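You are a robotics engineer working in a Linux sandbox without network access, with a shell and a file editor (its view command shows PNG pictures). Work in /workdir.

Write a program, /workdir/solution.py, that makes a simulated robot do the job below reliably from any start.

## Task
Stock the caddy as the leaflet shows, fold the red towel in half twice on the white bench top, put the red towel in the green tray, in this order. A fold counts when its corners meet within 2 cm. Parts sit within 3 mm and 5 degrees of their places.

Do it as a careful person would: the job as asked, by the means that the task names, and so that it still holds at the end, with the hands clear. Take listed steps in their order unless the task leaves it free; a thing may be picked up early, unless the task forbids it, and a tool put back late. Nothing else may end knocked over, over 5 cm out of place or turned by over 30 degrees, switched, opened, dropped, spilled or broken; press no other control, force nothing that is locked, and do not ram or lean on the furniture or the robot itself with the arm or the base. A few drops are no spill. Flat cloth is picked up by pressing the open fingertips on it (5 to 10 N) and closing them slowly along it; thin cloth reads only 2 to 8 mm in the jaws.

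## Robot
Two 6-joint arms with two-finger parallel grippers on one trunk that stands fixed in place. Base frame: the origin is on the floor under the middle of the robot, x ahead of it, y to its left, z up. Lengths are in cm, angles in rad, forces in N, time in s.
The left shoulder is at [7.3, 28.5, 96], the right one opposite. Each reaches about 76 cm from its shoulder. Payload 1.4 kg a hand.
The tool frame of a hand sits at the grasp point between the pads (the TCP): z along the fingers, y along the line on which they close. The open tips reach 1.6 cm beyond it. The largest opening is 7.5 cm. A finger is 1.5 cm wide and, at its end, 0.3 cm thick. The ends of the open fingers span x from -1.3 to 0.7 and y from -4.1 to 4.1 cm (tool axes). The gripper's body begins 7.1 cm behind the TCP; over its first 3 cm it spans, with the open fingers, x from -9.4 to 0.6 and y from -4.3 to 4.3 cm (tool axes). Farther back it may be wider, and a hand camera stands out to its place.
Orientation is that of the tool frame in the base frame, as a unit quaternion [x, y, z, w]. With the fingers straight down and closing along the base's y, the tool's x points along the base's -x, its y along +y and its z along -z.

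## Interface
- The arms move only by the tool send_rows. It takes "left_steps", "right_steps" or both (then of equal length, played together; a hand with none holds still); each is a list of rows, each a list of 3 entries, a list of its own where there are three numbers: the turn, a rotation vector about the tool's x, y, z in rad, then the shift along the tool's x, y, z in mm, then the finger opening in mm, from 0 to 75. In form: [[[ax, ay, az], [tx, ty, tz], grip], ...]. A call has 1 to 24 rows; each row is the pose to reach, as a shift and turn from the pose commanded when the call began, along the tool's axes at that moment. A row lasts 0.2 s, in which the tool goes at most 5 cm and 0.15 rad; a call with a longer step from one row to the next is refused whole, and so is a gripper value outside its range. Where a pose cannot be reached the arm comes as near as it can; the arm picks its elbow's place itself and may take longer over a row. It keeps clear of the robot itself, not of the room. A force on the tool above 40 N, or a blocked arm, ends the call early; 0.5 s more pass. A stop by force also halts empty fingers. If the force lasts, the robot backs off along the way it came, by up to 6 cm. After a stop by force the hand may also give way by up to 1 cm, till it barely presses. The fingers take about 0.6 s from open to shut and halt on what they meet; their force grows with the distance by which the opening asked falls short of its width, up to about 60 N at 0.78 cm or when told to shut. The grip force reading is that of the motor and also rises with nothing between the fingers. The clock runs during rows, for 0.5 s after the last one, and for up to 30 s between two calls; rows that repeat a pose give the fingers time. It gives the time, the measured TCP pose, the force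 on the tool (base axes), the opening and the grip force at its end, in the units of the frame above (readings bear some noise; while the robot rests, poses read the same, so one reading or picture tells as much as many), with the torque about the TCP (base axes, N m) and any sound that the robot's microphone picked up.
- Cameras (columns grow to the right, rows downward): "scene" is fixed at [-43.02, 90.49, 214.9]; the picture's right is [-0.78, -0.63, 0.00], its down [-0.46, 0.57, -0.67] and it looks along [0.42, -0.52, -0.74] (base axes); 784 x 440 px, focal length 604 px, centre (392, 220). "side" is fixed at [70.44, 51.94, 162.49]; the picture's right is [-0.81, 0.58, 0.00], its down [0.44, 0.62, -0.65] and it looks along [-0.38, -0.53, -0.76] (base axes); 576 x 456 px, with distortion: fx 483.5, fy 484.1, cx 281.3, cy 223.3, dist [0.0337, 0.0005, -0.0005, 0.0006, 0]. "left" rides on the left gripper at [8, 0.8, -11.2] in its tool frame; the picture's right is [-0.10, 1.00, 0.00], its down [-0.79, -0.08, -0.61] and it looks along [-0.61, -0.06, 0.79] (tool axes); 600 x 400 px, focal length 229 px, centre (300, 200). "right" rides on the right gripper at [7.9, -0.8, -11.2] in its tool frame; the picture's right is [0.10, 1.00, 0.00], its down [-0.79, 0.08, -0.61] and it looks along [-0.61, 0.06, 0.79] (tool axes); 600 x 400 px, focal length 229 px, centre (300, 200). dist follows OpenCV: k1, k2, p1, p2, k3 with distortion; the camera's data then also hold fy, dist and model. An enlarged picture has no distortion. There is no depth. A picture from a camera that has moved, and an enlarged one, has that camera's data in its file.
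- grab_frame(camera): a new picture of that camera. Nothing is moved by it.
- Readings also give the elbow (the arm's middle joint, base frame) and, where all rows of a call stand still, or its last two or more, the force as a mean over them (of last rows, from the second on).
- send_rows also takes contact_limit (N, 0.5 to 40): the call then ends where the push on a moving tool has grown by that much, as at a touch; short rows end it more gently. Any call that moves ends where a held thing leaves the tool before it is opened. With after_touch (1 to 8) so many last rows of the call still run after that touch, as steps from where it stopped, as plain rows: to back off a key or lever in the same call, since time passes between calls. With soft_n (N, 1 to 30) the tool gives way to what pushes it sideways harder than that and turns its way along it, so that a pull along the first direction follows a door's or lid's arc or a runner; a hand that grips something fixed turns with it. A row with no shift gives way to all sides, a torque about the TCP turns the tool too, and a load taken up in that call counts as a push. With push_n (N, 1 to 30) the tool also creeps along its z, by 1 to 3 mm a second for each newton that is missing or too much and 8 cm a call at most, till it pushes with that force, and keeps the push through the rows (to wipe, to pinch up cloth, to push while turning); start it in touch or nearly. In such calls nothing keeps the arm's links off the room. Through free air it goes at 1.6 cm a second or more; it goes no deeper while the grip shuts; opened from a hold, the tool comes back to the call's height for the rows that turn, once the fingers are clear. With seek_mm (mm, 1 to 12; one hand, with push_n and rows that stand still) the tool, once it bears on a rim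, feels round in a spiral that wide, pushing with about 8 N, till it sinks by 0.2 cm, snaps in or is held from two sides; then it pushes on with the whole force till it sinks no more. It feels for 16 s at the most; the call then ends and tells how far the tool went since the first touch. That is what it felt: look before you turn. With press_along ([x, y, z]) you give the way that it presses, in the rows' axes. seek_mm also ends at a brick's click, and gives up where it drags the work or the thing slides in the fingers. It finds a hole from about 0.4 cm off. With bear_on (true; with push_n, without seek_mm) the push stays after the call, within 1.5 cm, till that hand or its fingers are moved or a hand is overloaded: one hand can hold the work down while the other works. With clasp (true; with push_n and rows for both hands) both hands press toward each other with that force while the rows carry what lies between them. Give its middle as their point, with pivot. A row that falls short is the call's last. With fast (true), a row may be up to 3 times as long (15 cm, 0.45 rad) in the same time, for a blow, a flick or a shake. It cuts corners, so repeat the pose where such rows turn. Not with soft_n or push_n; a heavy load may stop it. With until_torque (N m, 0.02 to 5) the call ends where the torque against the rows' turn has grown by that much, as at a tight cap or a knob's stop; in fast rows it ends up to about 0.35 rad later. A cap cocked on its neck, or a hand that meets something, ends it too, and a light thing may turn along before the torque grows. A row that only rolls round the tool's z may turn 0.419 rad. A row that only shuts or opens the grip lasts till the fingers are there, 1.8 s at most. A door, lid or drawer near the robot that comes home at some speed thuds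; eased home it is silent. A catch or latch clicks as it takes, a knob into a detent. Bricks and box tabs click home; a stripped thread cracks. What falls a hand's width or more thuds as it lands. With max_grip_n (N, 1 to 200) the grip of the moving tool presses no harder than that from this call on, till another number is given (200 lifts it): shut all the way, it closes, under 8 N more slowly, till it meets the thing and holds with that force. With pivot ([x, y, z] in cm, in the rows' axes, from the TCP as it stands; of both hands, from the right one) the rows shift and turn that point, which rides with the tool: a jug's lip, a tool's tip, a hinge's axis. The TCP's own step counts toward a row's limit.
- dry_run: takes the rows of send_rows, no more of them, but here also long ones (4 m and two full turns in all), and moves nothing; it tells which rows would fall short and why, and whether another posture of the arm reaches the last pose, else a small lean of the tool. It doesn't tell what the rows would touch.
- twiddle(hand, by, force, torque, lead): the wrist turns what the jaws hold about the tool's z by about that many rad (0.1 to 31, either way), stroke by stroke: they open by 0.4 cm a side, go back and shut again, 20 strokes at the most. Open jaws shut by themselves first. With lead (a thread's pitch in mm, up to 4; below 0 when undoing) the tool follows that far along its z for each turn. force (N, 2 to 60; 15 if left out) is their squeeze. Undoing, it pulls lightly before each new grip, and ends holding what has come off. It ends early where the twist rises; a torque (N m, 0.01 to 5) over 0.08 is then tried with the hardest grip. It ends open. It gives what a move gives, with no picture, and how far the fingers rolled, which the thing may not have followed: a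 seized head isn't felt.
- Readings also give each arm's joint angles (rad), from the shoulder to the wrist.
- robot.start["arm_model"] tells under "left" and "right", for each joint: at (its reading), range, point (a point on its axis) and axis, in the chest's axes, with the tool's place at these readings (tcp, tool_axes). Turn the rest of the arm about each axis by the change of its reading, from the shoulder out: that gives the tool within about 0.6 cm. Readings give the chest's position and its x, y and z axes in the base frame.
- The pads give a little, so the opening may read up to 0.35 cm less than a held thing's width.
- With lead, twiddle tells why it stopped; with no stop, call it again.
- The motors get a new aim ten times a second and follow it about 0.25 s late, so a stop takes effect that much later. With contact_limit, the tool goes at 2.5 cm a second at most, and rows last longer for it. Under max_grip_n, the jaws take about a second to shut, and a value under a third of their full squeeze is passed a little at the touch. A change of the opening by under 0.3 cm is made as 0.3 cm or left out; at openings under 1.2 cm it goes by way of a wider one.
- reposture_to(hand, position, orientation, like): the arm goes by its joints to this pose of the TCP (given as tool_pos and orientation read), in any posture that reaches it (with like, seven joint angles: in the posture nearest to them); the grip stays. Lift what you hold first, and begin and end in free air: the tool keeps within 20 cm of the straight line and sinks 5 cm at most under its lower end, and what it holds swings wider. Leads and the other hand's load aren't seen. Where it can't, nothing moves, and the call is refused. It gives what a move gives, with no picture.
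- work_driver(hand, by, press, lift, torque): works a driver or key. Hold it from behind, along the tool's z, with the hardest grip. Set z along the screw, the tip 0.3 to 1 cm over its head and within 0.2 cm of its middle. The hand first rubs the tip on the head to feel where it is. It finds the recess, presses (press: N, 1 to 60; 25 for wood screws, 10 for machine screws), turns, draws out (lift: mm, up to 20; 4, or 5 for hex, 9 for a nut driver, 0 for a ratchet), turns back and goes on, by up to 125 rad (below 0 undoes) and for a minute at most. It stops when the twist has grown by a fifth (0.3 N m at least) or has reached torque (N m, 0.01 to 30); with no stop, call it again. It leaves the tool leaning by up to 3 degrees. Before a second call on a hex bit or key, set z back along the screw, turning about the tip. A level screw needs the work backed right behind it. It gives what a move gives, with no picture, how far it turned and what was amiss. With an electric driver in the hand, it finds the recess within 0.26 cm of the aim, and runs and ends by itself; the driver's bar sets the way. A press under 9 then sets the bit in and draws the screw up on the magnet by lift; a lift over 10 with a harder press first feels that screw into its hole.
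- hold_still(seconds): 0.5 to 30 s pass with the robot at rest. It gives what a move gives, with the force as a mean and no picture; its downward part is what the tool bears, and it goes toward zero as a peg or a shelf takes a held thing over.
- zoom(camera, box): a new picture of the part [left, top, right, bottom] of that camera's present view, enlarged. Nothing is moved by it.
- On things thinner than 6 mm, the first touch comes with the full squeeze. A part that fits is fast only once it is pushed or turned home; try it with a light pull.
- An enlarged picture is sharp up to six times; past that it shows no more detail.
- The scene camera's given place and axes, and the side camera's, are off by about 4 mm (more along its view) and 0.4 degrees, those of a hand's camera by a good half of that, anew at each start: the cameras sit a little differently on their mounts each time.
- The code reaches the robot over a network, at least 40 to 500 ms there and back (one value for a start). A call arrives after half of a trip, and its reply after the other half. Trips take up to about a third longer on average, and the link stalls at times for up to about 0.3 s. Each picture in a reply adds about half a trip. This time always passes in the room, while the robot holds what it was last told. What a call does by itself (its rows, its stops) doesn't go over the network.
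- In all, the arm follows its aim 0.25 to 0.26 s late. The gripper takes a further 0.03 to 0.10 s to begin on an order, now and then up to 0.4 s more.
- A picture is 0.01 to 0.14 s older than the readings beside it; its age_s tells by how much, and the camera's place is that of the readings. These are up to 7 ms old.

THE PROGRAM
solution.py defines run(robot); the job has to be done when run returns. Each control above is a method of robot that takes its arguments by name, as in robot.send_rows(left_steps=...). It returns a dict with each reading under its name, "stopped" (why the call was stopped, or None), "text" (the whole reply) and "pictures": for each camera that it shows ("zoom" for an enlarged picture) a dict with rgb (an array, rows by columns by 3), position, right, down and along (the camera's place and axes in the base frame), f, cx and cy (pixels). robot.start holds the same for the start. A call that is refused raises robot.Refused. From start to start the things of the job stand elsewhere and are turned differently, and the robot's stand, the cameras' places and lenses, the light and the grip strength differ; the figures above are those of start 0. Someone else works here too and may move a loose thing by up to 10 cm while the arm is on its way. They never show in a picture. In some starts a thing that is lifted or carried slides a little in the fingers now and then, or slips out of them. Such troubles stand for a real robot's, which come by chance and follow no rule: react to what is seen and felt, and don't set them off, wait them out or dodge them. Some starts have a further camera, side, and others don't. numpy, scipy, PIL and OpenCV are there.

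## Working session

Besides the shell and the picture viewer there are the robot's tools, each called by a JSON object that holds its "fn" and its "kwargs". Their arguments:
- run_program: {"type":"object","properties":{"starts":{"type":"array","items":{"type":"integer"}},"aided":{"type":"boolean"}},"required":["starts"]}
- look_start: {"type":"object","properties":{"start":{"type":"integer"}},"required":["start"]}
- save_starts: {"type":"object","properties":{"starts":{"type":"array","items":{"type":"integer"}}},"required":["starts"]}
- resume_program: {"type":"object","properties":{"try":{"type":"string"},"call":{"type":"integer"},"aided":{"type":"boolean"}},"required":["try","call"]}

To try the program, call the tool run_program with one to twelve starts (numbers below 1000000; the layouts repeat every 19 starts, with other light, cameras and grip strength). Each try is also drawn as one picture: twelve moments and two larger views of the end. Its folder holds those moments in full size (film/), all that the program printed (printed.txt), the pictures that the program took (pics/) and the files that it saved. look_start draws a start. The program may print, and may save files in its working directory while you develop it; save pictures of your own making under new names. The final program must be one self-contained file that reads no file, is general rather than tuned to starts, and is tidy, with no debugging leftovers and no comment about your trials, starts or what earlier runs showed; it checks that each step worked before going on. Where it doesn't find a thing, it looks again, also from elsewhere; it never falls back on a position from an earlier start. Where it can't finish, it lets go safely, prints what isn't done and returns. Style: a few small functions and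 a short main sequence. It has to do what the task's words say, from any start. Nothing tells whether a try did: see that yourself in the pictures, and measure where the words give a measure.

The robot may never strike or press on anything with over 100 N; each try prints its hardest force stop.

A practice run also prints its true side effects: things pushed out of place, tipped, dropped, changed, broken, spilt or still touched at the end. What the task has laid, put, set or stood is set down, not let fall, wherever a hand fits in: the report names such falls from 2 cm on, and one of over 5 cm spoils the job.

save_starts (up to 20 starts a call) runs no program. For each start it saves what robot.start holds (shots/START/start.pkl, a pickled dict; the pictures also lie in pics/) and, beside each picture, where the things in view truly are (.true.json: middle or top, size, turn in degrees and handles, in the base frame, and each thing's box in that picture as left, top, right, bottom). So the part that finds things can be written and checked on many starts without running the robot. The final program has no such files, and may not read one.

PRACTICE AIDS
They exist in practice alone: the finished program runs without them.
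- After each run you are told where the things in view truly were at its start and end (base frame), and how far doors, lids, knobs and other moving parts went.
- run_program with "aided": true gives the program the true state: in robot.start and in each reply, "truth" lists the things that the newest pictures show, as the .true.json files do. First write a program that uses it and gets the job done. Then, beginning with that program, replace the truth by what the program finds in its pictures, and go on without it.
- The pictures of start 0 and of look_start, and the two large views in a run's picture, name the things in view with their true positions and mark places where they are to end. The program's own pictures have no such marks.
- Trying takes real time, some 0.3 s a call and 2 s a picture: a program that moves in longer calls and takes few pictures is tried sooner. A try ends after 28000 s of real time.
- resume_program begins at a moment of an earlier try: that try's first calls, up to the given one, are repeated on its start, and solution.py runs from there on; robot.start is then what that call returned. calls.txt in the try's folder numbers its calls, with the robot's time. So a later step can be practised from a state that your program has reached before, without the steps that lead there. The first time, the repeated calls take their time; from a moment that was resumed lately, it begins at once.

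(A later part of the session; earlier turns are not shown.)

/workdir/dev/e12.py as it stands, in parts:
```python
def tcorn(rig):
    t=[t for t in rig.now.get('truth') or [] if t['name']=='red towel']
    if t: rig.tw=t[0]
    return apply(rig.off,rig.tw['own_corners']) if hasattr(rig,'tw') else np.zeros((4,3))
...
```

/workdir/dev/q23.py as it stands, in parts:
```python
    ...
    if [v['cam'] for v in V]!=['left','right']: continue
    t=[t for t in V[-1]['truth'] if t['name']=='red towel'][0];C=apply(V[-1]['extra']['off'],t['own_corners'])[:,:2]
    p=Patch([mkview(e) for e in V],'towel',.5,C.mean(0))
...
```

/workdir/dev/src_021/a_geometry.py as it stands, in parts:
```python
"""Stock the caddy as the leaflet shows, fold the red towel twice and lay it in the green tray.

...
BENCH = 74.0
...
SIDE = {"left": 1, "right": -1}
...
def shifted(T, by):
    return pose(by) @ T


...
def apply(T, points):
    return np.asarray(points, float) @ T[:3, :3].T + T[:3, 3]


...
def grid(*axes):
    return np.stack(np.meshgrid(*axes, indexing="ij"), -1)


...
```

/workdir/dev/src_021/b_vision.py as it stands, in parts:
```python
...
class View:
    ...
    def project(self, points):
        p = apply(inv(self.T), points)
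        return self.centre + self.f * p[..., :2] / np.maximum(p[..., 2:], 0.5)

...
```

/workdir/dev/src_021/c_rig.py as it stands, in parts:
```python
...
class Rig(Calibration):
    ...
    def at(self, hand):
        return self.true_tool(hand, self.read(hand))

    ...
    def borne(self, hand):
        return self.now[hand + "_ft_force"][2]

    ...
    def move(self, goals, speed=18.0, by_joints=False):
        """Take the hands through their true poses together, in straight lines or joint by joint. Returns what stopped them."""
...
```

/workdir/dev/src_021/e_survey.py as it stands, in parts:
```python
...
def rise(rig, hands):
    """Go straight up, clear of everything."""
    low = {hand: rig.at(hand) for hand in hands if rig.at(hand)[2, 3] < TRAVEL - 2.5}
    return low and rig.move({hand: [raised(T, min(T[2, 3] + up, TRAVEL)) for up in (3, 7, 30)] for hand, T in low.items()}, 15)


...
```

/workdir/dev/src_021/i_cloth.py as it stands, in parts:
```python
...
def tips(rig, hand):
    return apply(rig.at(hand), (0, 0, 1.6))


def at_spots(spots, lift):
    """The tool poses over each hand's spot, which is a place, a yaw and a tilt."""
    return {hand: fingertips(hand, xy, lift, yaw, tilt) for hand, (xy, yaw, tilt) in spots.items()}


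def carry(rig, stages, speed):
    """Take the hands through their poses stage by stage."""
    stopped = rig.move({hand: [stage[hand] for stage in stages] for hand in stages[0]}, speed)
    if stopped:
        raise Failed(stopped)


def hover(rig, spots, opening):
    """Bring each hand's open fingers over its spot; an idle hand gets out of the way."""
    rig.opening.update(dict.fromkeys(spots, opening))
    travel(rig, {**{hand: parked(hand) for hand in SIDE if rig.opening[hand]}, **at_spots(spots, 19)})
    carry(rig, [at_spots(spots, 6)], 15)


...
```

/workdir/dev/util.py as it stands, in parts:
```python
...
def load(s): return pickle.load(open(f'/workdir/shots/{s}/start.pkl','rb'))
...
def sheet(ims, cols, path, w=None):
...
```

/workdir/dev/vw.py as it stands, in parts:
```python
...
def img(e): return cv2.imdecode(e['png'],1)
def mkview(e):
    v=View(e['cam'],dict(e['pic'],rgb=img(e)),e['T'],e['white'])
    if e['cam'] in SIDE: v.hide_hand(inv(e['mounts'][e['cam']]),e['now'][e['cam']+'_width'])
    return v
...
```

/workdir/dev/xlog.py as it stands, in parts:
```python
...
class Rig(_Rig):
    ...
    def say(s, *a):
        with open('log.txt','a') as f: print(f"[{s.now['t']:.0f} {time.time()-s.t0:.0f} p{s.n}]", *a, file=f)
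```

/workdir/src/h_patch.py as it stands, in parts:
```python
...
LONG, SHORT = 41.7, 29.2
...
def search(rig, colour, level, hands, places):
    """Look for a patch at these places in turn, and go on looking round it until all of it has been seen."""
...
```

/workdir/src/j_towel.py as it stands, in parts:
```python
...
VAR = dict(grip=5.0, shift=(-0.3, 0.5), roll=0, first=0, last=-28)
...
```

```bash
cd /workdir && for s in 149 151 138; do echo "== $s"; sed -n '/STOCKED/,/> fold_open/p' runs/022_start$s/log.txt | grep -vE "TRAY|EDGE|prepinch|STOCKED|> spread" | sed -E 's/^\[([0-9]+) [0-9]+ (p[0-9]+)\]/\1 \2/; s/; the commanded pose is now the measured one//; s/ far \[.*//; s/array//' | cut -c1-170 | head -44; done
```

```text
== 149
331 p68 SEE area 432 [23.25 26.11] yaw 19.2 [39.94  8.09] True flat False [25.1, 15.5]
335 p69   aim [4] (3, ([0.49, 1.46]))
341 p69   press right 0.9/2 | 0.2/2 | 0.1/6 | 0.1/9 | 0.0/14
350 p69   pinched w 7.5 0.3 24.8 11.2 74.3 | 38.9 14.4 74.3 | 51.7 10.1 77.1 | 30.6 -6.7 76.6 0.35 79.5 tips [31.6 -5.6 76.1]
352 p69   carried w 7.5 0.27 24.8 11.2 74.3 | 38.9 14.3 74.3 | 53.6 5.8 74.3 | 33.9 -13.8 81.6 0.38 81.6 tips [ 34.9 -12.7  81.1]
356 p70   aim [14] (0, ([ 1.3 , -0.12]))
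362 p70   press left 1.2/1 | 0.6/4 | 0.4/6 | 0.3/13
371 p70   pinched w 0.69 0.27 25.0 11.3 77.8 | 38.8 14.1 74.3 | 53.6 5.8 74.3 | 33.9 -13.8 81.6 0.38 81.6 tips [26.  11.2 76.8] [ 34.8 -12.7  81.1]
376 p70   carried w 0.66 0.27 33.8 23.3 105.7 | 36.0 25.2 83.2 | 39.5 -8.7 76.6 | 33.7 -11.1 105.1 0.24 108.0 tips [ 34.9  22.8 105.1] [ 34.8 -10.1 104.7]
388 p70   carried w 0.63 0.27 23.7 25.5 76.1 | 46.1 28.8 74.7 | 52.7 -11.4 74.3 | 23.5 -13.5 76.2 0.88 77.9 tips [24.7 25.  75.4] [ 24.3 -12.4  75.6]
393 p70 <spread w 2.97 3.03 24.2 26.9 74.3 | 46.0 28.7 75.0 | 52.7 -11.4 74.3 | 23.2 -13.5 74.7 0.92 76.8 tips [22.6 24.9 96.3] [ 22.4 -12.9  96.4]
396 p74 SEE area 1120 [30.19 40.71] yaw -86.4 [36.83  8.18] True flat False [24.8, 29.5]
403 p75   aim [4] (2, ([-0.72,  1.32]))
409 p75   press right 0.9/0 | 0.3/2 | 0.3/4 | 0.2/6 | 0.2/6
412 p75 STOP stopped in row 5 (right hand): the held thing left the tool
418 p75   press right 1.8/0 | 1.2/3 | 0.7/1 | 0.4/2 | 0.3/2
421 p75   pinched w 7.47 0.24 24.2 27.0 74.3 | 46.0 28.7 75.0 | 53.3 -10.9 76.1 | 24.3 -13.9 74.7 0.92 77.4 tips [52.7 -9.9 76.7]
422 p75   carried w 7.47 0.24 23.9 27.0 74.3 | 46.8 28.2 75.2 | 52.7 -11.0 80.5 | 24.7 -14.2 74.7 0.9 81.7 tips [ 52.  -10.   81.1]
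429 p76   aim [22] (1, ([ 1.07, -2.68]))
436 p76   press left 1.3/1 | 0.5/1 | 0.3/4 | 0.3/6 | 0.3/9
445 p76   pinched w 0.3 0.24 23.8 26.9 74.3 | 47.3 28.2 76.7 | 52.7 -10.9 80.8 | 24.9 -14.3 74.7 0.89 82.0 tips [47.5 25.2 76.2] [ 52.  -10.1  81.3]
448 p76 STOP stopped in row 11 (right hand): the held thing left the tool
448 p76 FAIL spread stopped in row 11 (right hand): the held thing left the tool w 0.3 0.03 28.4 27.0 74.8 | 45.6 26.1 95.2 | 61.2 -0.7 74.3 | 34.7 -14.2 74.6 0.72 95.3 t
460 p80 SEE area 910 [29.78 41.11] yaw -63.4 [39.45 10.02] True flat False [16.2, 29.1]
464 p81   aim [5] (3, ([0.3 , 1.58]))
469 p81   press right 1.0/0 | 0.2/4 | 0.1/5 | 0.0/9 | -0.0/12
479 p81   pinched w 7.5 0.45 27.9 25.7 74.6 | 48.9 21.6 75.7 | 60.4 -1.7 74.3 | 33.8 -13.9 76.2 0.69 78.3 tips [ 34.8 -12.7  76.2]
481 p81   carried w 7.5 0.45 27.6 24.8 74.6 | 48.7 21.0 75.7 | 59.6 -2.6 74.3 | 33.9 -13.8 81.0 0.67 82.1 tips [ 34.9 -12.5  81. ]
485 p82   aim [22] (0, ([ 1.09, -0.43]))
490 p82   press left 1.1/1 | 0.2/2 | -0.1/11 | -0.1/25
492 p82 STOP stopped in row 3 (left hand): the force on the tool passed its limit at 40 N (the readings are from after the 
496 p82   press left 1.4/2 | 0.4/3 | 0.1/8 | -0.0/16
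499 p82   pinched w 0.33 0.45 28.4 24.5 78.2 | 48.6 20.8 75.8 | 59.6 -2.6 74.3 | 34.0 -13.7 81.1 0.66 82.1 tips [28.9 24.2 77.2] [ 35.1 -12.5  81. ]
503 p82   carried w 0.3 0.42 34.4 23.9 106.1 | 37.0 25.4 77.9 | 39.1 -13.0 79.7 | 33.8 -12.4 104.4 0.21 106.1 tips [ 34.9  23.9 105.1] [ 34.9 -11.3 104.6]
513 p82   carried w 0.3 0.42 24.0 24.5 76.7 | 52.4 26.7 74.9 | 52.3 -15.1 74.3 | 23.5 -13.3 75.3 0.93 76.7 tips [24.3 24.5 75.5] [ 24.5 -12.2  75.4]
528 p82 <spread w 3.0 3.03 23.4 25.2 75.1 | 52.5 26.6 74.9 | 52.5 -15.1 74.3 | 23.8 -14.6 74.3 0.96 75.1 tips [22.5 24.8 96.5] [ 22.8 -12.2  96.4]
531 p86 SEE area 1169 [30.48 42.  ] yaw -90.0 [38.87  6.06] True flat True [28.7, 28.7]
531 p86 > fold_open
== 151
328 p67 SEE area 415 [22.51 27.1 ] yaw 4.2 [36.23  6.57] True flat False [25.0, 15.8]
333 p68   aim [4] (3, ([0.86, 1.24]))
339 p68   press right 0.9/4 | 0.3/4 | 0.3/8 | 0.2/12 | 0.1/14
348 p68   pinched w 7.5 0.43 22.1 8.9 74.3 | 36.6 13.9 74.3 | 48.8 8.9 77.1 | 27.0 -5.9 76.3 0.34 80.0 tips [28.1 -4.3 76.1]
350 p68   carried w 7.5 0.43 21.8 9.1 74.3 | 36.6 13.8 74.3 | 50.9 2.2 74.3 | 31.7 -16.7 81.4 0.39 81.4 tips [ 32.7 -15.1  81. ]
354 p69   aim [15] (0, ([2.88, 0.99]))
361 p69   press left 1.3/2 | 0.8/4 | 0.6/6 | 0.4/10 | 0.4/13
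366 p69   pinched w 0.39 0.43 22.0 9.4 76.2 | 36.6 13.8 74.4 | 50.9 2.2 74.3 | 31.6 -16.7 81.4 0.38 81.4 tips [24.8  9.9 76.6] [ 32.7 -15.2  81.1]
371 p69   carried w 0.38 0.41 32.2 24.3 103.1 | 32.6 26.1 81.3 | 36.8 -9.3 76.3 | 33.9 -11.3 104.9 0.17 107.5 tips [ 34.5  23.2 104.9] [ 35.   -9.8 104.6]
380 p69 STOP stopped in row 23 (right hand): the held thing left the tool
380 p69 FAIL spread stopped in row 23 (right hand): the held thing left the tool w 0.36 0.0 41.9 27.2 91.1 | 53.2 28.1 74.7 | 53.8 -6.0 74.3 | 36.1 2.7 74.3 0.46 95.0 tip
394 p73 SEE area 591 [22.15 36.91] yaw 79.2 [49.63 14.01] True flat False [9.1, 19.8]
401 p74   aim [25] (2, ([-0.03,  1.67]))
407 p74   press right 1.0/1 | 0.5/2 | 0.4/5 | 0.4/6 | 0.4/6
418 p74   pinched w 7.5 0.36 41.7 29.3 74.3 | 51.0 31.6 74.9 | 53.5 -6.1 76.2 | 36.9 1.6 74.3 0.47 80.6 tips [53.5 -4.4 75.9]
419 p74   carried w 7.5 0.36 41.7 29.3 74.3 | 51.0 31.6 74.9 | 53.6 -5.7 81.3 | 38.3 0.3 74.3 0.45 82.0 tips [53.6 -4.  81.1]
424 p75   aim [22] (0, ([ 1.29, -0.84]))
430 p75   press left 1.2/3 | 0.5/2 | 0.4/7 | 0.3/10 | 0.3/12
436 p75   pinched w 0.46 0.36 40.7 28.9 74.5 | 51.2 31.0 74.9 | 53.6 -5.7 81.4 | 38.4 0.1 74.3 0.45 82.0 tips [43.3 28.7 76.3] [53.7 -4.  81.2]
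441 p75   carried w 0.46 0.35 30.2 27.1 103.4 | 36.8 18.1 80.1 | 34.0 -11.5 105.7 | 28.8 6.7 84.9 0.23 108.9 tips [ 35.   23.1 104.9] [ 35.  -10.1 105.1]
453 p75   carried w 0.46 0.35 24.5 31.6 74.9 | 50.7 17.3 75.0 | 23.6 -13.3 76.4 | 45.1 5.4 74.5 0.53 79.0 tips [24.5 25.2 75.5] [ 24.5 -12.   75.5]
464 p75 <spread w 3.04 3.0 24.7 31.6 74.3 | 50.7 17.3 75.0 | 24.3 -14.4 75.9 | 45.2 5.5 74.5 0.57 78.2 tips [22.4 25.4 96.4] [ 22.4 -12.3  96.5]
466 p77 SEE area 669 [29.47 42.92] yaw 65.3 [29.38  6.77] True flat False [28.9, 12.2]
470 p78   aim [4] (2, ([0.82, 2.02]))
476 p78   press right 0.9/1 | 0.1/1 | -0.0/5 | -0.0/10 | -0.1/15
480 p78   pinched w 7.5 0.5 25.0 31.6 74.3 | 50.6 16.6 75.0 | 23.6 -14.1 78.1 | 44.6 5.0 74.5 0.56 78.6 tips [ 25.1 -12.2  76.2]
481 p78   carried w 7.5 0.5 25.2 31.6 74.3 | 50.4 15.9 75.0 | 25.2 -14.4 82.7 | 44.4 4.4 74.6 0.58 83.7 tips [ 27.  -12.3  81.1]
487 p79   aim [22] (1, ([-1.29, -0.23]))
493 p79   press left 1.0/0 | 0.3/1 | 0.2/5 | 0.2/7 | 0.1/10
507 p79   pinched w 0.35 0.5 27.1 31.6 74.3 | 48.8 15.9 77.0 | 25.3 -14.4 82.8 | 44.6 4.1 74.8 0.59 83.8 tips [48.4 15.4 75.8] [ 27.  -12.3  81.1]
511 p79   carried w 0.29 0.46 36.7 24.1 77.3 | 34.6 23.3 106.4 | 33.3 -12.7 106.4 | 34.5 -12.4 84.9 0.22 108.1 tips [ 35.   23.1 105.2] [ 34.7 -10.1 105.1]
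523 p79   carried w 0.29 0.45 51.4 25.1 74.3 | 24.6 25.2 76.8 | 23.3 -14.6 77.7 | 47.6 -16.5 75.0 0.86 78.4 tips [24.4 25.2 75.5] [ 24.2 -12.2  75.6]
538 p79 <spread w 3.0 3.02 51.4 25.1 74.3 | 21.7 26.1 74.3 | 19.7 -14.4 74.6 | 47.7 -16.5 74.9 0.98 75.5 tips [22.5 25.3 96.3] [ 22.3 -12.5  96.3]
542 p83 SEE area 1191 [30.4  42.12] yaw 85.6 [35.76  5.8 ] True flat True [28.7, 28.6]
542 p83 > fold_open
== 138
408 p69 SEE area 440 [23.92 26.47] yaw 2.5 [45.9  -1.15] True flat False [19.5, 22.7]
412 p70   aim [4] (3, ([0.72, 0.99]))
418 p70   press right 1.0/1 | 0.4/6 | 0.2/4 | 0.1/13
427 p70   pinched w 7.5 0.24 32.1 6.2 74.3 | 46.6 5.7 74.3 | 57.9 -2.8 76.9 | 32.5 -13.9 76.5 0.34 79.7 tips [ 33.9 -12.7  76.8]
429 p70   carried w 7.5 0.24 32.1 6.2 74.3 | 46.6 5.6 74.4 | 58.2 -7.9 74.3 | 33.9 -21.5 80.5 0.38 80.8 tips [ 35.3 -20.5  80.8]
434 p71   aim [22] (0, ([ 1.27, -0.3 ]))
440 p71   press left 1.3/2 | 0.3/2 | 0.0/6 | -0.0/11 | -0.0/14
442 p71 STOP stopped in row 2 (left hand): the held thing left the tool
448 p71   press left 1.5/2 | 0.7/3 | 0.4/5 | 0.3/8 | 0.2/11
451 p71 FAIL spread the fingers hold no cloth w 0.0 0.24 32.3 6.2 74.3 | 46.6 5.6 74.4 | 58.2 -7.9 74.3 | 34.0 -21.5 80.5 0.38 80.8 tips [33.4  5.8 76.6] [ 35.4 -20.5  80
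459 p73 SEE area 492 [24.9  31.68] yaw -89.7 [45.08 -5.55] True flat False [19.3, 26.3]
463 p74   aim [5] (3, ([0.68, 1.11]))
469 p74   press right 1.1/1 | 0.3/5 | 0.2/9 | 0.1/13
478 p74   pinched w 7.48 0.4 32.3 6.2 74.3 | 46.6 5.6 74.4 | 57.9 -9.9 74.3 | 32.0 -22.0 77.1 0.39 79.9 tips [ 33.  -21.1  76.6]
480 p74   carried w 7.48 0.4 32.3 6.2 74.3 | 46.6 5.7 74.4 | 57.5 -11.1 74.3 | 32.1 -21.4 81.6 0.39 82.2 tips [ 33.  -20.4  81.2]
484 p75   aim [22] (0, ([ 0.99, -0.49]))
490 p75   press left 1.1/2 | 0.2/1 | 0.0/5 | -0.0/13
499 p75   pinched w 0.58 0.38 32.1 6.5 76.9 | 46.6 5.6 74.3 | 57.5 -11.1 74.3 | 32.1 -21.4 81.7 0.39 82.2 tips [33.   5.8 76.6] [ 33.  -20.4  81.2]
503 p75   carried w 0.56 0.38 35.0 22.9 105.8 | 33.6 25.4 77.4 | 39.3 -15.2 78.8 | 35.0 -11.1 104.8 0.2 105.8 tips [ 36.   22.5 105.3] [ 36.2 -10.2 104.6]
516 p75   carried w 0.23 0.37 26.9 25.1 76.1 | 55.7 26.4 74.7 | 55.4 -15.5 74.3 | 26.4 -13.3 75.8 0.95 76.2 tips [27.5 25.  75.2] [ 27.3 -12.2  75.4]
526 p75 <spread w 3.01 3.04 26.4 25.6 74.9 | 55.7 26.4 74.6 | 55.5 -15.4 74.3 | 26.2 -13.9 74.3 0.96 75.1 tips [25.5 25.  96.4] [ 25.7 -12.5  96.1]
530 p79 SEE area 1173 [30.24 42.12] yaw -90.0 [41.64  5.85] True flat True [29.3, 28.5]
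530 p79 > fold_open
```

```bash
cd /workdir/dev && cat > q30.py <<'EOF'
import glob,re,sys,numpy as np
def nums(s): return [float(x) for x in re.findall(r'-?\d+\.?\d*',s)]
n=0
for d in sorted(sum([glob.glob(f'/workdir/runs/{r}_*') for r in sys.argv[1].split(',')],[])):
    try: L=[re.sub(r'^\[[^]]*\] ','',l.rstrip()) for l in open(d+'/log.txt')]
    except: continue
    I=[i for i,l in enumerate(L) if l.startswith('> spread')]
    out=[]
    for i in I[:1] if len(sys.argv)>2 else I:
        j=next((k for k in range(i+1,len(L)) if L[k].startswith(('<spread','FAIL spread'))),len(L)-1)
        S=L[i:j+1];see=next((l for l in L[j:] if l.startswith('SEE')),'')
        car=[l for l in S if l.startswith('  carried')]
        aims=[nums(l.split('(',1)[1])[:3] for l in S if l.startswith('  aim') and '(' in l]
        w=nums(car[1].split(' w ')[1])[:2] if len(car)>1 else None
        sp=''
        if len(car)>2:
            t=nums(car[2].split('tips')[1]);c=np.array(nums(car[2].split(' w ')[1])[2:14]).reshape(4,3);sp='span %.1f'%(t[1]-t[4])
        m=re.search(r'flat (\w+) (\[.*?\])',see)
        out.append(f"{[(int(a[0]),round(float(np.hypot(*a[1:])),1)) for a in aims]} w{w} {sp} {'OK' if S[-1].startswith('<') else S[-1][12:45]} {m.group(1)[0]+m.group(2) if m else ''}")
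    for o in out: print(d[14:17],d.split('start')[1],int(d.split('start')[1])%19,o)
EOF
python3 q30.py 016,017,018,022 first | cut -c1-130
```

```text
016 100 5 [(3, 1.2), (0, 1.1)] w[0.36, 0.42] span 37.0 OK T[28.9, 29.1]
016 102 7 [(3, 1.6), (0, 1.5)] w[0.49, 0.29] span 37.3 OK T[28.9, 29.0]
016 104 9 [(3, 1.5), (0, 1.1)] w[0.31, 0.31] span 37.4 OK T[28.4, 29.1]
016 105 10 [(3, 1.7), (0, 0.9)] w[0.4, 0.4]  the held thing has slipped out F[19.0, 21.6]
016 108 13 [(3, 1.3), (0, 0.9)] w[0.3, 0.35] span 37.4 OK F[28.4, 32.3]
016 110 15 [(3, 1.4), (0, 0.9)] w[0.43, 0.29]  the held thing has slipped out F[7.7, 11.9]
016 111 16 [(3, 1.4), (0, 1.3)] w[0.52, 0.28] span 36.7 OK F[26.7, 29.4]
016 112 17 [(3, 1.5), (0, 1.2)] w[0.25, 0.25] span 36.7 OK T[29.2, 28.8]
016 113 18 [(3, 1.6), (0, 2.9)] w[0.4, 0.38]  the held thing has slipped out F[18.6, 20.8]
016 95 0 [(3, 1.6), (0, 1.1)] w[0.33, 0.31]  the held thing has slipped out F[17.4, 20.8]
016 96 1 [(3, 1.6), (0, 1.0)] w[0.36, 0.32] span 37.1 OK T[28.2, 29.2]
016 97 2 [] wNone  the towel's corner is not where i F[19.1, 29.3]
017 100 5 [(3, 2.4), (0, 1.3)] w[0.33, 0.39]  stopped in row 11 (right hand): t F[8.5, 7.4]
017 102 7 [(3, 1.6), (0, 1.4)] w[0.33, 0.22] span 36.9 OK F[28.8, 31.0]
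017 104 9 [(3, 1.9), (0, 1.0)] w[0.39, 0.36] span 37.3 OK F[28.6, 30.4]
017 105 10 [(3, 1.8)] wNone  the fingers hold no cloth F[25.2, 16.3]
017 108 13 [(3, 1.3), (0, 0.8)] wNone  stopped in row 16 (right hand): t F[15.1, 4.5]
017 110 15 [(3, 1.3), (0, 0.9)] w[0.45, 0.41] span 37.0 OK F[30.6, 27.6]
017 111 16 [(3, 1.4), (0, 1.3)] w[0.5, 0.3] span 36.8 OK T[28.3, 29.4]
017 112 17 [] wNone  the towel's corner is not where i F[15.5, 20.7]
017 113 18 [(3, 1.6), (0, 3.1)] w[0.36, 0.34] span 37.6 OK F[28.6, 28.9]
017 95 0 [(3, 1.6), (0, 1.1)] w[0.42, 0.22] span 37.5 OK T[28.5, 29.1]
017 96 1 [(3, 1.7), (0, 0.9)] w[0.36, 0.4] span 37.6 OK F[28.0, 29.6]
017 97 2 [] wNone  the towel's corner is not where i F[19.0, 29.2]
018 114 0 [(3, 1.5), (0, 1.0)] w[0.42, 0.39] span 37.7 OK T[28.4, 29.3]
018 115 1 [(3, 1.4), (0, 0.9)] w[0.34, 0.22] span 37.9 OK T[28.3, 28.9]
018 116 2 [] wNone  the towel's corner is not where i F[19.1, 29.6]
018 119 5 [(3, 1.1), (0, 1.3)] w[0.31, 0.43]  stopped in row 15 (right hand): t F[8.4, 9.1]
018 121 7 [(3, 1.4), (0, 1.3)] w[0.42, 0.21] span 37.2 OK F[25.9, 29.1]
018 123 9 [(3, 1.2), (0, 1.1)] w[0.37, 0.42] span 37.5 OK T[28.5, 29.4]
018 124 10 [(3, 1.7), (0, 0.8)] w[0.43, 0.43] span 37.4 OK T[28.4, 28.7]
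018 127 13 [(3, 1.3), (0, 0.7)] w[0.28, 0.17] span 37.6 OK T[28.1, 29.3]
018 129 15 [(3, 1.7), (0, 0.9)] w[0.47, 0.29] span 37.4 OK T[28.2, 29.2]
018 130 16 [(3, 1.4), (0, 1.3)] w[0.5, 0.22] span 36.9 OK F[26.1, 29.3]
018 131 17 [(3, 1.4), (0, 1.3)] w[0.39, 0.39] span 37.5 OK T[29.4, 29.1]
018 132 18 [(3, 1.5), (0, 3.6)] w[0.39, 0.23] span 36.4 OK F[27.0, 29.9]
022 133 0 [(3, 1.5), (0, 1.3)] w[0.33, 0.37] span 36.9 OK T[28.4, 29.2]
022 134 1 [(3, 1.5), (0, 0.9)] w[0.37, 0.31] span 37.2 OK F[26.4, 29.1]
022 135 2 [(3, 1.3), (0, 0.9)] w[0.36, 0.42] span 37.6 OK F[28.0, 29.6]
022 138 5 [(3, 1.2), (0, 1.3)] wNone  the fingers hold no cloth w 0.0 0 F[19.3, 26.3]
022 140 7 [(3, 1.5), (0, 1.3)] w[0.6, 0.26] span 37.1 OK F[26.0, 29.0]
022 142 9 [(3, 1.3), (0, 1.1)] w[0.34, 0.27]  stopped in row 15 (right hand): t F[13.6, 10.5]
022 143 10 [(3, 1.6), (0, 0.9)] w[0.31, 0.31] span 37.5 OK T[28.1, 29.3]
022 146 13 [(3, 1.3), (0, 0.7)] w[0.28, 0.32] span 37.1 OK T[28.2, 29.6]
022 148 15 [(3, 1.5), (0, 1.0)] w[0.47, 0.31] span 37.6 OK T[29.2, 29.0]
022 149 16 [(3, 1.5), (0, 1.3)] w[0.66, 0.27] span 37.4 OK F[24.8, 29.5]
022 150 17 [(3, 1.5), (0, 1.2)] w[0.35, 0.3] span 37.0 OK T[29.2, 29.0]
022 151 18 [(3, 1.5), (0, 3.0)] w[0.38, 0.41]  stopped in row 23 (right hand): t F[9.1, 19.8]
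```

```bash
cd /workdir/dev && cat vw.py; python3 - <<'EOF'
import sys; sys.argv=['x']
from lib import *
import pickle
def views(d):
    out=[]
    with open(d+'/views.pkl','rb') as f:
        while True:
            try: out.append(pickle.load(f))
            except EOFError: return out
ims=[]
for r in ['022_start134','022_start140','022_start149','018_start121','018_start130','018_start132']:
    V=[v for v in views('/workdir/runs/'+r) if v['tag']=='after spread' and v['cam']=='left']
    ims.append(cv2.cvtColor(cv2.imdecode(V[0]['png'],1),cv2.COLOR_RGB2BGR))
cv2.imwrite('/workdir/v/a.png',np.vstack([np.hstack(ims[:3]),np.hstack(ims[3:])]))
EOF
```

```text
from lib import *
import sys
def views(run):
    out=[]
    with open(glob.glob(f'/workdir/runs/{run}')[0]+'/views.pkl','rb') as f:
        while True:
            try: out.append(pickle.load(f))
            except EOFError: return out
def img(e): return cv2.imdecode(e['png'],1)
def mkview(e):
    v=View(e['cam'],dict(e['pic'],rgb=img(e)),e['T'],e['white'])
    if e['cam'] in SIDE: v.hide_hand(inv(e['mounts'][e['cam']]),e['now'][e['cam']+'_width'])
    return v
def tile(i,label,H=300):
    h,w=i.shape[:2]
    if w>1.5*h: i=i[:,(w-int(1.5*h))//2:][:,:int(1.5*h)]
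    i=cv2.resize(i,(int(i.shape[1]*H/h),H),interpolation=cv2.INTER_AREA).copy();cv2.putText(i,label,(5,16),0,.5,(255,255,0),1);return i
if __name__=='__main__':
    ims=[]
    for run in sys.argv[1].split(','):
        for e in views(run):
            n,tag,cam=e['n'],e['tag'],e['cam'];name=e['extra'].get('name')
            if eval(sys.argv[2]): ims.append(tile(img(e),f"{run.split('t')[-1]}:{n} {cam} {tag}",int(sys.argv[4]) if len(sys.argv)>4 else 260))
    sheet(ims,int(sys.argv[3]) if len(sys.argv)>3 else 4,'/workdir/v/a.png');print(len(ims))
```

View /workdir/v/a.png

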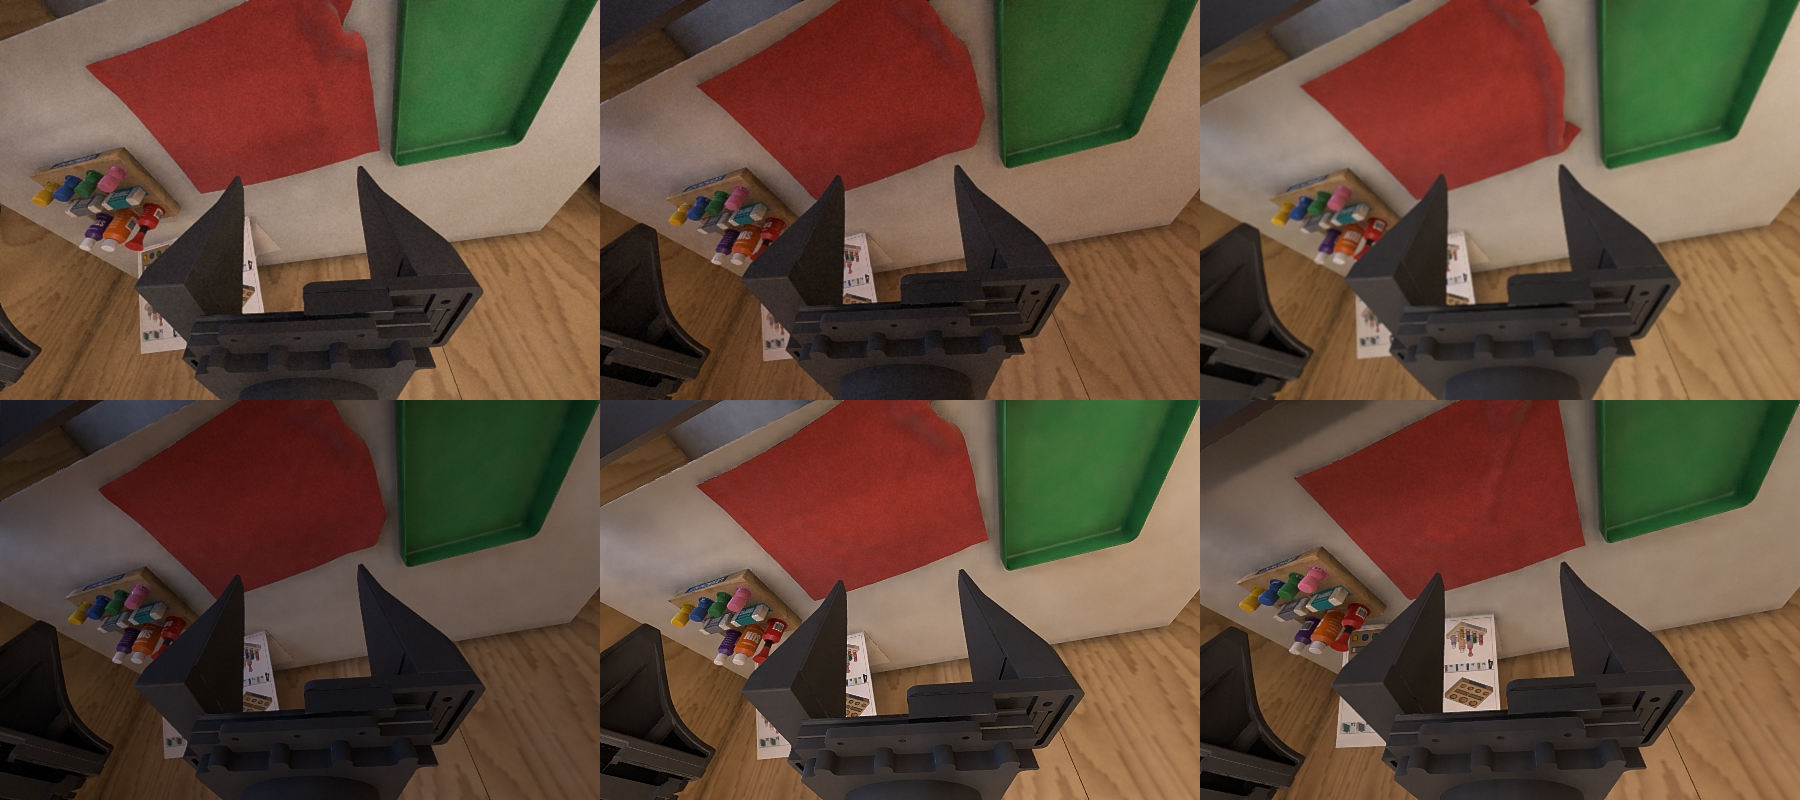

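```bash
cd /workdir/dev && cat > q31.py <<'EOF'
from vw import *
ims=[]
for r in sys.argv[1].split(','):
    V=[v for v in views(r) if v['tag']=='spread' and v['cam']==sys.argv[2]]
    e=V[0];v=mkview(e);C=apply(e['extra']['off'],[t for t in e['truth'] if t['name']=='red towel'][0]['own_corners'])
    k=0 if sys.argv[2]=='left' else 3
    ax=np.arange(-7,7,0.04);P=grid(C[k,0]+3-ax,C[k,1]-ax,[74.4])[:,:,0];uv=v.project(P).astype(np.float32)
    im=cv2.remap(img(e),uv[...,0],uv[...,1],cv2.INTER_CUBIC);im=np.clip((im/255.)**0.8*1.25*255,0,255).astype(np.uint8)
    cv2.circle(im,(175,250),3,(0,255,0),-1);cv2.putText(im,r,(5,16),0,.5,(255,255,0),1);ims.append(im)
sheet(ims,4,'/workdir/v/a.png')
EOF
python3 q31.py 022_start134,022_start140,022_start149,022_start151,022_start133,022_start146,022_start148,022_start135 left
```

```text
(no output)
```

View /workdir/v/a.png

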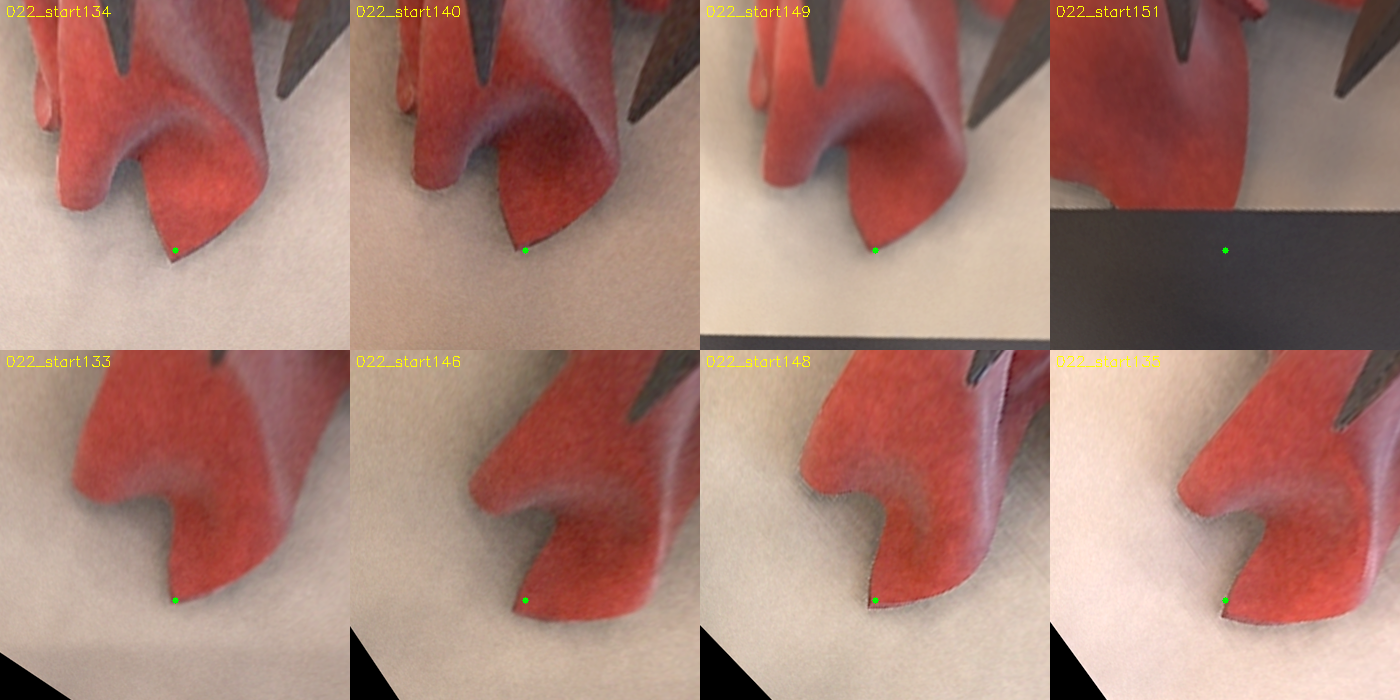

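```bash
cd /workdir/dev && cat res.py qq.py; cat x2.py | head -30; cat wr.py | head -40
```

```text
import json,fcntl,glob
def _views(run):
    out=[]
    with open(f'/workdir/runs/{run}/views.pkl','rb') as f:
        while True:
            try: out.append(pickle.load(f))
            except EOFError: return out
def pop(t):
    with open('/workdir/dev/queue.json','r+') as f:
        fcntl.flock(f,fcntl.LOCK_EX);Q=json.load(f);k=[i for i,q in enumerate(Q) if abs(q['t']-t)<1.5][0];q=Q.pop(k);f.seek(0);f.truncate();json.dump(Q,f)
    return q
def resume(robot):
    q=pop(robot.start['t']);e=min(_views(q['src']),key=lambda e:abs(e['now']['t']-q['t']))
    robot.start['pictures']={c:robot.grab_frame(camera=c)['pictures'][c] for c in ('scene','left','right')}
    rig=Rig(robot);rig.errors,rig.doubt,rig.mounts=e['errors'],e['doubt'],e['mounts']
    rig.whites={v['cam']:v['white'] for v in _views(q['src'])};s=q['start']%19
    rig.off=e['extra']['off'];rig.extra=dict(off=rig.off);rig.B=apply(rig.off,[*TAB[s]['B'],74])[:2];rig.trayc=rig.B+[-17,36]
    rig.var=q['var'];VAR.update(rig.var);rig.say('RESUME',q)
    site=Site.__new__(Site);site.right=caddy_bounds(rig)[:,1].max();site.left=min(rig.trayc[1]-11.2,site.right+52);site.y=(site.left+site.right)/2;site.near=max(rig.B[0]-34.5,24.5);site.spreads=1
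    return rig,site,tcorn(rig)[:,:2].mean(0) if 'truth' in rig.now else np.array([site.near+14,site.y])
def run(robot):
    rig,site,m=resume(robot)
    try:
        for step in rig.var['steps']:
            cloth=find_towel(rig,m);m=globals()[step](rig,site,cloth)
    except Exception: rig.say(traceback.format_exc())
import json,sys
json.dump([dict(src=s,start=int(s.split('start')[1]),t=t,var=v) for s,t,v in eval(sys.argv[1])],open('/workdir/dev/queue.json','w'))
def snap(rig,hand,tag,r=6):
    t=rig.tag;rig.tag='snap '+tag;p=tips(rig,hand);rig.look(hand,grid(p[0]+np.array([-r,r]),p[1]+np.array([-r,r]),p[2]+np.array([0,3])).reshape(-1,3));rig.tag=t
def gather(rig, poses, depth, drift=(0, 0, 0)):
    if len(poses)==2: return _gather(rig,poses,depth,drift)
    hand=list(poses)[0];snap(rig,hand,'pressed',4)
    start = max(map(rig.width, poses))
    openings = [*np.arange(start - 0.5, 0.9, -0.5), 0]
    path = [pose(np.multiply(drift, start - max(width, 0.8))) for width in [start] + openings];R=rig.read(hand)
    for i in range(0,len(openings),2):
        rig.send({hand: [way @ R for way in path[i:i+3]]}, openings[i:i+2], max_grip_n=200);snap(rig,hand,'%.1f'%rig.width(hand),4)
    rig.grip(poses, [0])
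_unh=unhand
def unhand(rig,hand,outward):
    snap(rig,hand,'before');_unh(rig,hand,outward)
_carry=carry
def carry(rig,stages,speed):
    _carry(rig,stages,speed)
    if len(stages[0])==1: snap(rig,list(stages[0])[0],'carried')
_shift=Rig.shift
def _sh(s,hands,offsets,speed):
    if len(offsets)==3: snap(s,hands[0],'opened')
    return _shift(s,hands,offsets,speed)
Rig.shift=_sh

KIND={'horn':'signal horn','lotion':'sun lotion bottle','spray':'sting spray can','teal':'lesson wax block','grey':'lesson wax block'}
def true_rel(rig,name):
    "true centre of the nearest such item, relative to its seat's centre, in the true caddy frame"
    tr=rig.now.get('truth') or [];c=[t for t in tr if t['name']=='lesson caddy' and 'centre' in t]
    if c: rig.tc=standing(c[0]['centre'],c[0]['yaw']+90,77)
    c=[t for t in tr if t['name']==KIND.get(name,'face zinc stick')]
    if not c or not hasattr(rig,'tc'): return None
    f=lambda t:apply(inv(rig.tc),t['centre'])-[*POCKETS[name][:2],height(name)/2]
    t=min(c,key=lambda t:norm(f(t)[:2]));return f(t),t['tilt']
def wrap(fn,before=None,after=None):
    f=globals()[fn]
    def g(*a,**k):
        if before: before(*a,**k)
        r=f(*a,**k)
        if after: after(r,*a,**k)
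        return r
    globals()[fn]=g
def _tag(t):
    def b(rig,name=None,*a,**k): rig.tag=t;rig.extra['name']=name if isinstance(name,str) else None
    return b
wrap('survey',_tag('survey'),lambda r,rig,names:rig.say('survey',{k:v[:2,3].round(1).tolist() for k,v in r.items()}))
def _tk(rig,name,things): rig.tag='take';rig.extra=dict(name=name,things=dict(things))
wrap('take',_tk,lambda r,rig,name,things:rig.say('take',name,r is not None,rig.width('right'),rig.now['right_gripper_force'],'moved',(things[name]-rig.extra['things'][name])[:2,3],'tilt',round(np.degrees(np.arcsin(-rig.at('right')[2,0])))))
def _sb(rig,held,filled): rig.tag='sight';rig.extra.update(name=held.name,item=held.pose,first=held.first,filled=list(filled))
def _sa(r,rig,held,filled):
    if not r: return rig.say('  sight NO CADDY')
    name=held.name;I=inv(seat(rig,name,0))@held.at();t=true_rel(rig,name)
    rig.say('  sight',name,'foot',foot(rig,held),'dheld',(held.pose-held.first)[:3,3],round(angle_between(held.pose,held.first),1),'err',t and apply(I,UP*height(name)/2)-UP*height(name)/2-t[0],'tilt',round(np.degrees(np.arccos(min(I[2,2],1))),1),t and t[1])
wrap('sight',_sb,_sa)
def _lb(rig,held,aim,*a): rig.trace=lambda:foot(rig,held);rig.traced=[];rig.how='tip %s'%a[0] if a else 'low'
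def _la(r,rig,held): rig.trace=None;rig.say('  lower',r,held.name,rig.how,getattr(rig,'inj',None),' '.join(str(v) for v in rig.traced[-3:]),'true',true_rel(rig,held.name));rig.inj=None
wrap('lower_in',_lb);wrap('tip_in',_lb);wrap('push_home',None,_la)
wrap('is_seated',_tag('seated'),lambda r,rig,name:rig.say('  seated',r,true_rel(rig,name)))
wrap('refind_caddy',lambda rig,*a:rig.say('REFIND'))

wrap('look_again',None,lambda r,rig,name,T:rig.say('LOOKAGAIN',name,None if r is None else (r-T)[:2,3]))
wrap('put_back',lambda rig,held:rig.say('PUTBACK',held.name))

_slip=Held.slip
```

```bash
cd /workdir/dev && cat > x4.py <<'EOF'
def roll1(rig, middle, lift, by, opening=2.0, inset=2.5, ahead=5.0):
    x, y = middle[0] - SHORT / 4 + ahead, middle[1]
    spots = {hand: (np.array([x, y + side * (LONG / 2 - inset)]), -side * 90, 4) for hand, side in SIDE.items()}
    if min(tips(rig, h)[2] for h in SIDE) > BENCH + 10: hover(rig, spots, opening)
    rig.opening.update(left=opening, right=opening)
    for up, speed in ((2.6, 7), (lift, 3)): carry(rig, [at_spots(spots, up)], speed + 0.01) if 0 else rig.move({h: [T] for h, T in at_spots(spots, up).items()}, speed)
    a = {h: tips(rig, h) for h in SIDE}; C0 = tcorn(rig)
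    rig.say('ROLL', lift, by, opening, 'z', *['%.2f/%.1f' % (a[h][2] - 74, rig.borne(h)) for h in SIDE])
    sent = dict.fromkeys(SIDE, 0.0)
    for k in range(7):
        left = {h: by - (a[h] - tips(rig, h))[0] for h in SIDE}
        go = {h: min(v, 0.8) for h, v in left.items() if v > 0.2}
        if not go: break
        rig.move({h: [shifted(rig.at(h), (-v, 0, 0))] for h, v in go.items()}, 3)
        for h in go: sent[h] += go[h]
        C = tcorn(rig)
        rig.say('   ', *['%.1f:%.2f z%.2f f%.0f,%.0f' % (sent[h], (a[h] - tips(rig, h))[0], tips(rig, h)[2] - 74, rig.now[h + '_ft_force'][0], rig.borne(h)) for h in SIDE], 'dx', (C - C0)[:, 0].round(1))
    back = {h: sent[h] - (a[h] - tips(rig, h))[0] for h in SIDE}
    rig.move({h: [shifted(rig.at(h), (back[h], 0, 0)), shifted(rig.at(h), (back[h], 0, 4))] for h in SIDE}, 5)
    C = tcorn(rig); rig.say('F1b', 'dx', (C - C0)[:, 0].round(1), (C[1]-C[0]).round(1), (C[2]-C[3]).round(1))
def rolls(rig, site, cloth):
    m = np.array([cloth.middle[0], cloth.middle[1]])
    for v in VAR['rolls']: roll1(rig, m, *v)
    rise(rig, SIDE); return m
EOF
python3 qq.py "[('018_start114',392.2,dict(steps=['fold_open','rolls'],rolls=[(0.8,1.0),(0.4,1.0),(0.0,1.0),(0.4,1.0,0.5)]))]" && ./build.sh dev/xlog.py dev/tab.py dev/wr.py dev/e12.py dev/x4.py dev/res.py
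```

```text
1872 solution.py
```

{"fn": "resume_program", "kwargs": {"try": "018_start114", "call": 311, "aided": true}}

```text
start 114: the program ran to its end; ended at 466 s after 57 calls; force stops 0; side effects: none; picture: runs/023_start114/film.png
truly, at the start (base frame, cm): signal horn middle [30.0, -32.8, 80.2], turned 179.0 degrees; sun lotion bottle middle [25.6, -50.3, 80.0], turned -160.0 degrees; sting spray can middle [26.9, -41.4, 79.4], turned -7.0 degrees; lesson wax block middle [27.7, -61.5, 76.7], turned -65.0 degrees; lesson wax block middle [34.0, -41.8, 76.7], turned 98.0 degrees; face zinc stick middle [46.4, -61.5, 77.5], turned 45.0 degrees; face zinc stick middle [42.3, -55.6, 77.5], turned -101.0 degrees; face zinc stick middle [32.7, -23.3, 77.5], turned 30.0 degrees; face zinc stick middle [28.1, -11.9, 77.5], turned -30.0 degrees; red towel middle [45.8, -2.7, 75.9], its own corners [[34.5, 2.8, 74.3], [49.3, 1.8, 74.3], [60.0, -5.6, 77.5], [35.0, -15.9, 74.3]], 35% lying open; white bench top top [56.6, -3.0, 74.0], turned -90.0 degrees; green tray top [39.6, 33.0, 74.4], turned -90.0 degrees; lesson caddy middle [48.1, -40.5, 75.5], turned -90.0 degrees; green tray middle [39.6, 33.0, 76.0], turned -90.0 degrees
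truly, at the end (base frame, cm): signal horn middle [54.2, -33.4, 81.0], turned -111.0 degrees; sun lotion bottle middle [54.1, -40.4, 80.8], turned -130.0 degrees; sting spray can middle [54.2, -47.5, 80.2], turned 43.0 degrees; lesson wax block middle [47.9, -35.6, 77.5], turned -90.0 degrees; lesson wax block middle [48.0, -45.4, 77.5], turned 90.0 degrees; face zinc stick middle [42.2, -32.3, 78.3], turned 134.0 degrees; face zinc stick middle [42.1, -37.8, 78.3], turned -140.0 degrees; face zinc stick middle [42.2, -43.3, 78.3], turned -50.0 degrees; face zinc stick middle [42.2, -48.5, 78.3], turned -99.0 degrees; red towel middle [34.7, -1.1, 74.7], its own corners [[40.4, 19.8, 74.3], [41.2, 19.3, 75.2], [41.0, -22.1, 74.3], [39.7, -21.9, 74.3]], 49% lying open; white bench top top [56.6, -3.0, 74.0], turned -90.0 degrees; green tray top [39.6, 33.0, 74.4], turned -90.0 degrees; green tray middle [39.6, 33.0, 76.0], turned -90.0 degrees; lesson caddy middle [48.1, -40.5, 75.5], turned -90.0 degrees; leaflet middle [72.3, -30.8, 87.3], turned -93.0 degrees
```

```bash
cd /workdir; grep -vE "prepinch|carried|aim" runs/023_start114/log.txt | cut -c1-170
```

```text
[392 0 p0] RESUME {'src': '018_start114', 'start': 114, 't': 392.2, 'var': {'steps': ['fold_open', 'rolls'], 'rolls': [[0.8, 1.0], [0.4, 1.0], [0.0, 1.0], [0.4, 1.0, 0.5]
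[395 7 p4] SEE area 1185 [30.34 41.77] yaw 89.5 [38.7  -3.16] True flat True [28.3, 29.2] far [-0.39  0.25] [-0.11  0.39]
[395 7 p4] > fold_open
[406 30 p6]   press left right 0.9/-1 0.9/1 | 0.2/2 0.3/2 | 0.1/5 0.2/6 | 0.0/10 0.2/11 | -0.0/13 0.1/15
[412 53 p6]   pinched w 0.39 0.36 24.9 17.2 75.0 | 50.6 17.2 74.5 | 50.6 -24.5 74.3 | 25.1 -24.4 74.3 0.91 77.7 tips [37.4 15.4 76. ] [ 37.9 -22.2  76.3]
[427 100 p6] <fold_open w 4.47 4.47 44.1 20.1 74.3 | 44.9 19.6 75.2 | 44.8 -21.9 74.3 | 43.4 -21.8 74.4 0.5 77.4 tips [27.7 18.2 96.4] [ 27.6 -19.8  96.4]
[427 100 p6] F1 {'steps': ['fold_open', 'rolls'], 'rolls': [[0.8, 1.0], [0.4, 1.0], [0.0, 1.0], [0.4, 1.0, 0.5]]} [ 0.8 -0.5  0.9] [ 1.4 -0.1 -0.1]
[430 105 p8] SEE area 599 [15.49 42.13] yaw -89.5 [38.62 -0.68] True flat False [12.8, 13.3] far [-0.06  0.27] [-0.16  0.37]
[437 114 p8] ROLL 0.8 1.0 2.0 z 0.81/1.6 0.98/1.8
[438 119 p8]     0.8:0.27 z0.66 f5,-1 0.8:0.34 z0.85 f3,-1 dx [-0.1 -0.1 -0.2 -0.2]
[439 124 p8]     1.5:0.89 z0.65 f4,0 1.5:1.07 z0.80 f3,-0 dx [-0.7 -0.7 -1.  -0.9]
[441 129 p8] F1b dx [-0.7 -0.7 -0.9 -0.8] [ 0.8 -0.6  0.9] [ 1.3 -0.2  0. ]
[444 134 p8] ROLL 0.4 1.0 2.0 z 0.61/1.6 0.75/3.7
[445 140 p8]     0.8:0.18 z0.65 f4,1 0.8:0.15 z0.70 f4,2 dx [0. 0. 0. 0.]
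[446 145 p8]     1.6:0.83 z0.63 f2,1 1.6:0.59 z0.77 f5,0 dx [-0.7 -0.7 -0.4 -0.4]
[446 149 p8]     1.6:0.84 z0.62 f2,1 2.0:1.05 z0.73 f3,0 dx [-0.7 -0.6 -0.9 -0.9]
[448 153 p8] F1b dx [-0.6 -0.6 -0.8 -0.9] [ 0.8 -0.6  0.9] [ 1.4 -0.2  0. ]
[451 157 p8] ROLL 0.0 1.0 2.0 z 0.53/3.9 0.61/5.1
[452 161 p8]     0.8:0.06 z0.46 f3,2 0.8:0.12 z0.61 f5,3 dx [0. 0. 0. 0.]
[453 165 p8]     1.6:0.29 z0.47 f3,2 1.6:0.25 z0.66 f4,2 dx [-0.2 -0.2 -0.1 -0.1]
[454 170 p8]     2.3:0.91 z0.53 f7,1 2.4:0.88 z0.65 f4,2 dx [-0.9 -0.9 -0.7 -0.7]
[456 176 p8] F1b dx [-0.8 -0.8 -0.5 -0.5] [ 0.8 -0.5  0.9] [ 1.3 -0.2  0. ]
[459 181 p8] ROLL 0.4 1.0 0.5 z 0.60/3.1 0.67/2.6
[460 186 p8]     0.8:0.18 z0.55 f5,-1 0.8:0.13 z0.60 f2,2 dx [-0.1 -0.2  0.  -0.1]
[461 190 p8]     1.6:0.89 z0.52 f4,0 1.6:0.75 z0.68 f2,1 dx [-0.8 -0.9 -0.7 -0.7]
[462 194 p8]     1.6:0.91 z0.51 f2,2 1.8:1.09 z0.71 f6,-0 dx [-0.8 -0.9 -1.  -1. ]
[464 201 p8] F1b dx [-0.7 -0.8 -0.8 -0.8] [ 0.8 -0.5  0.9] [ 1.3 -0.2  0. ]
```

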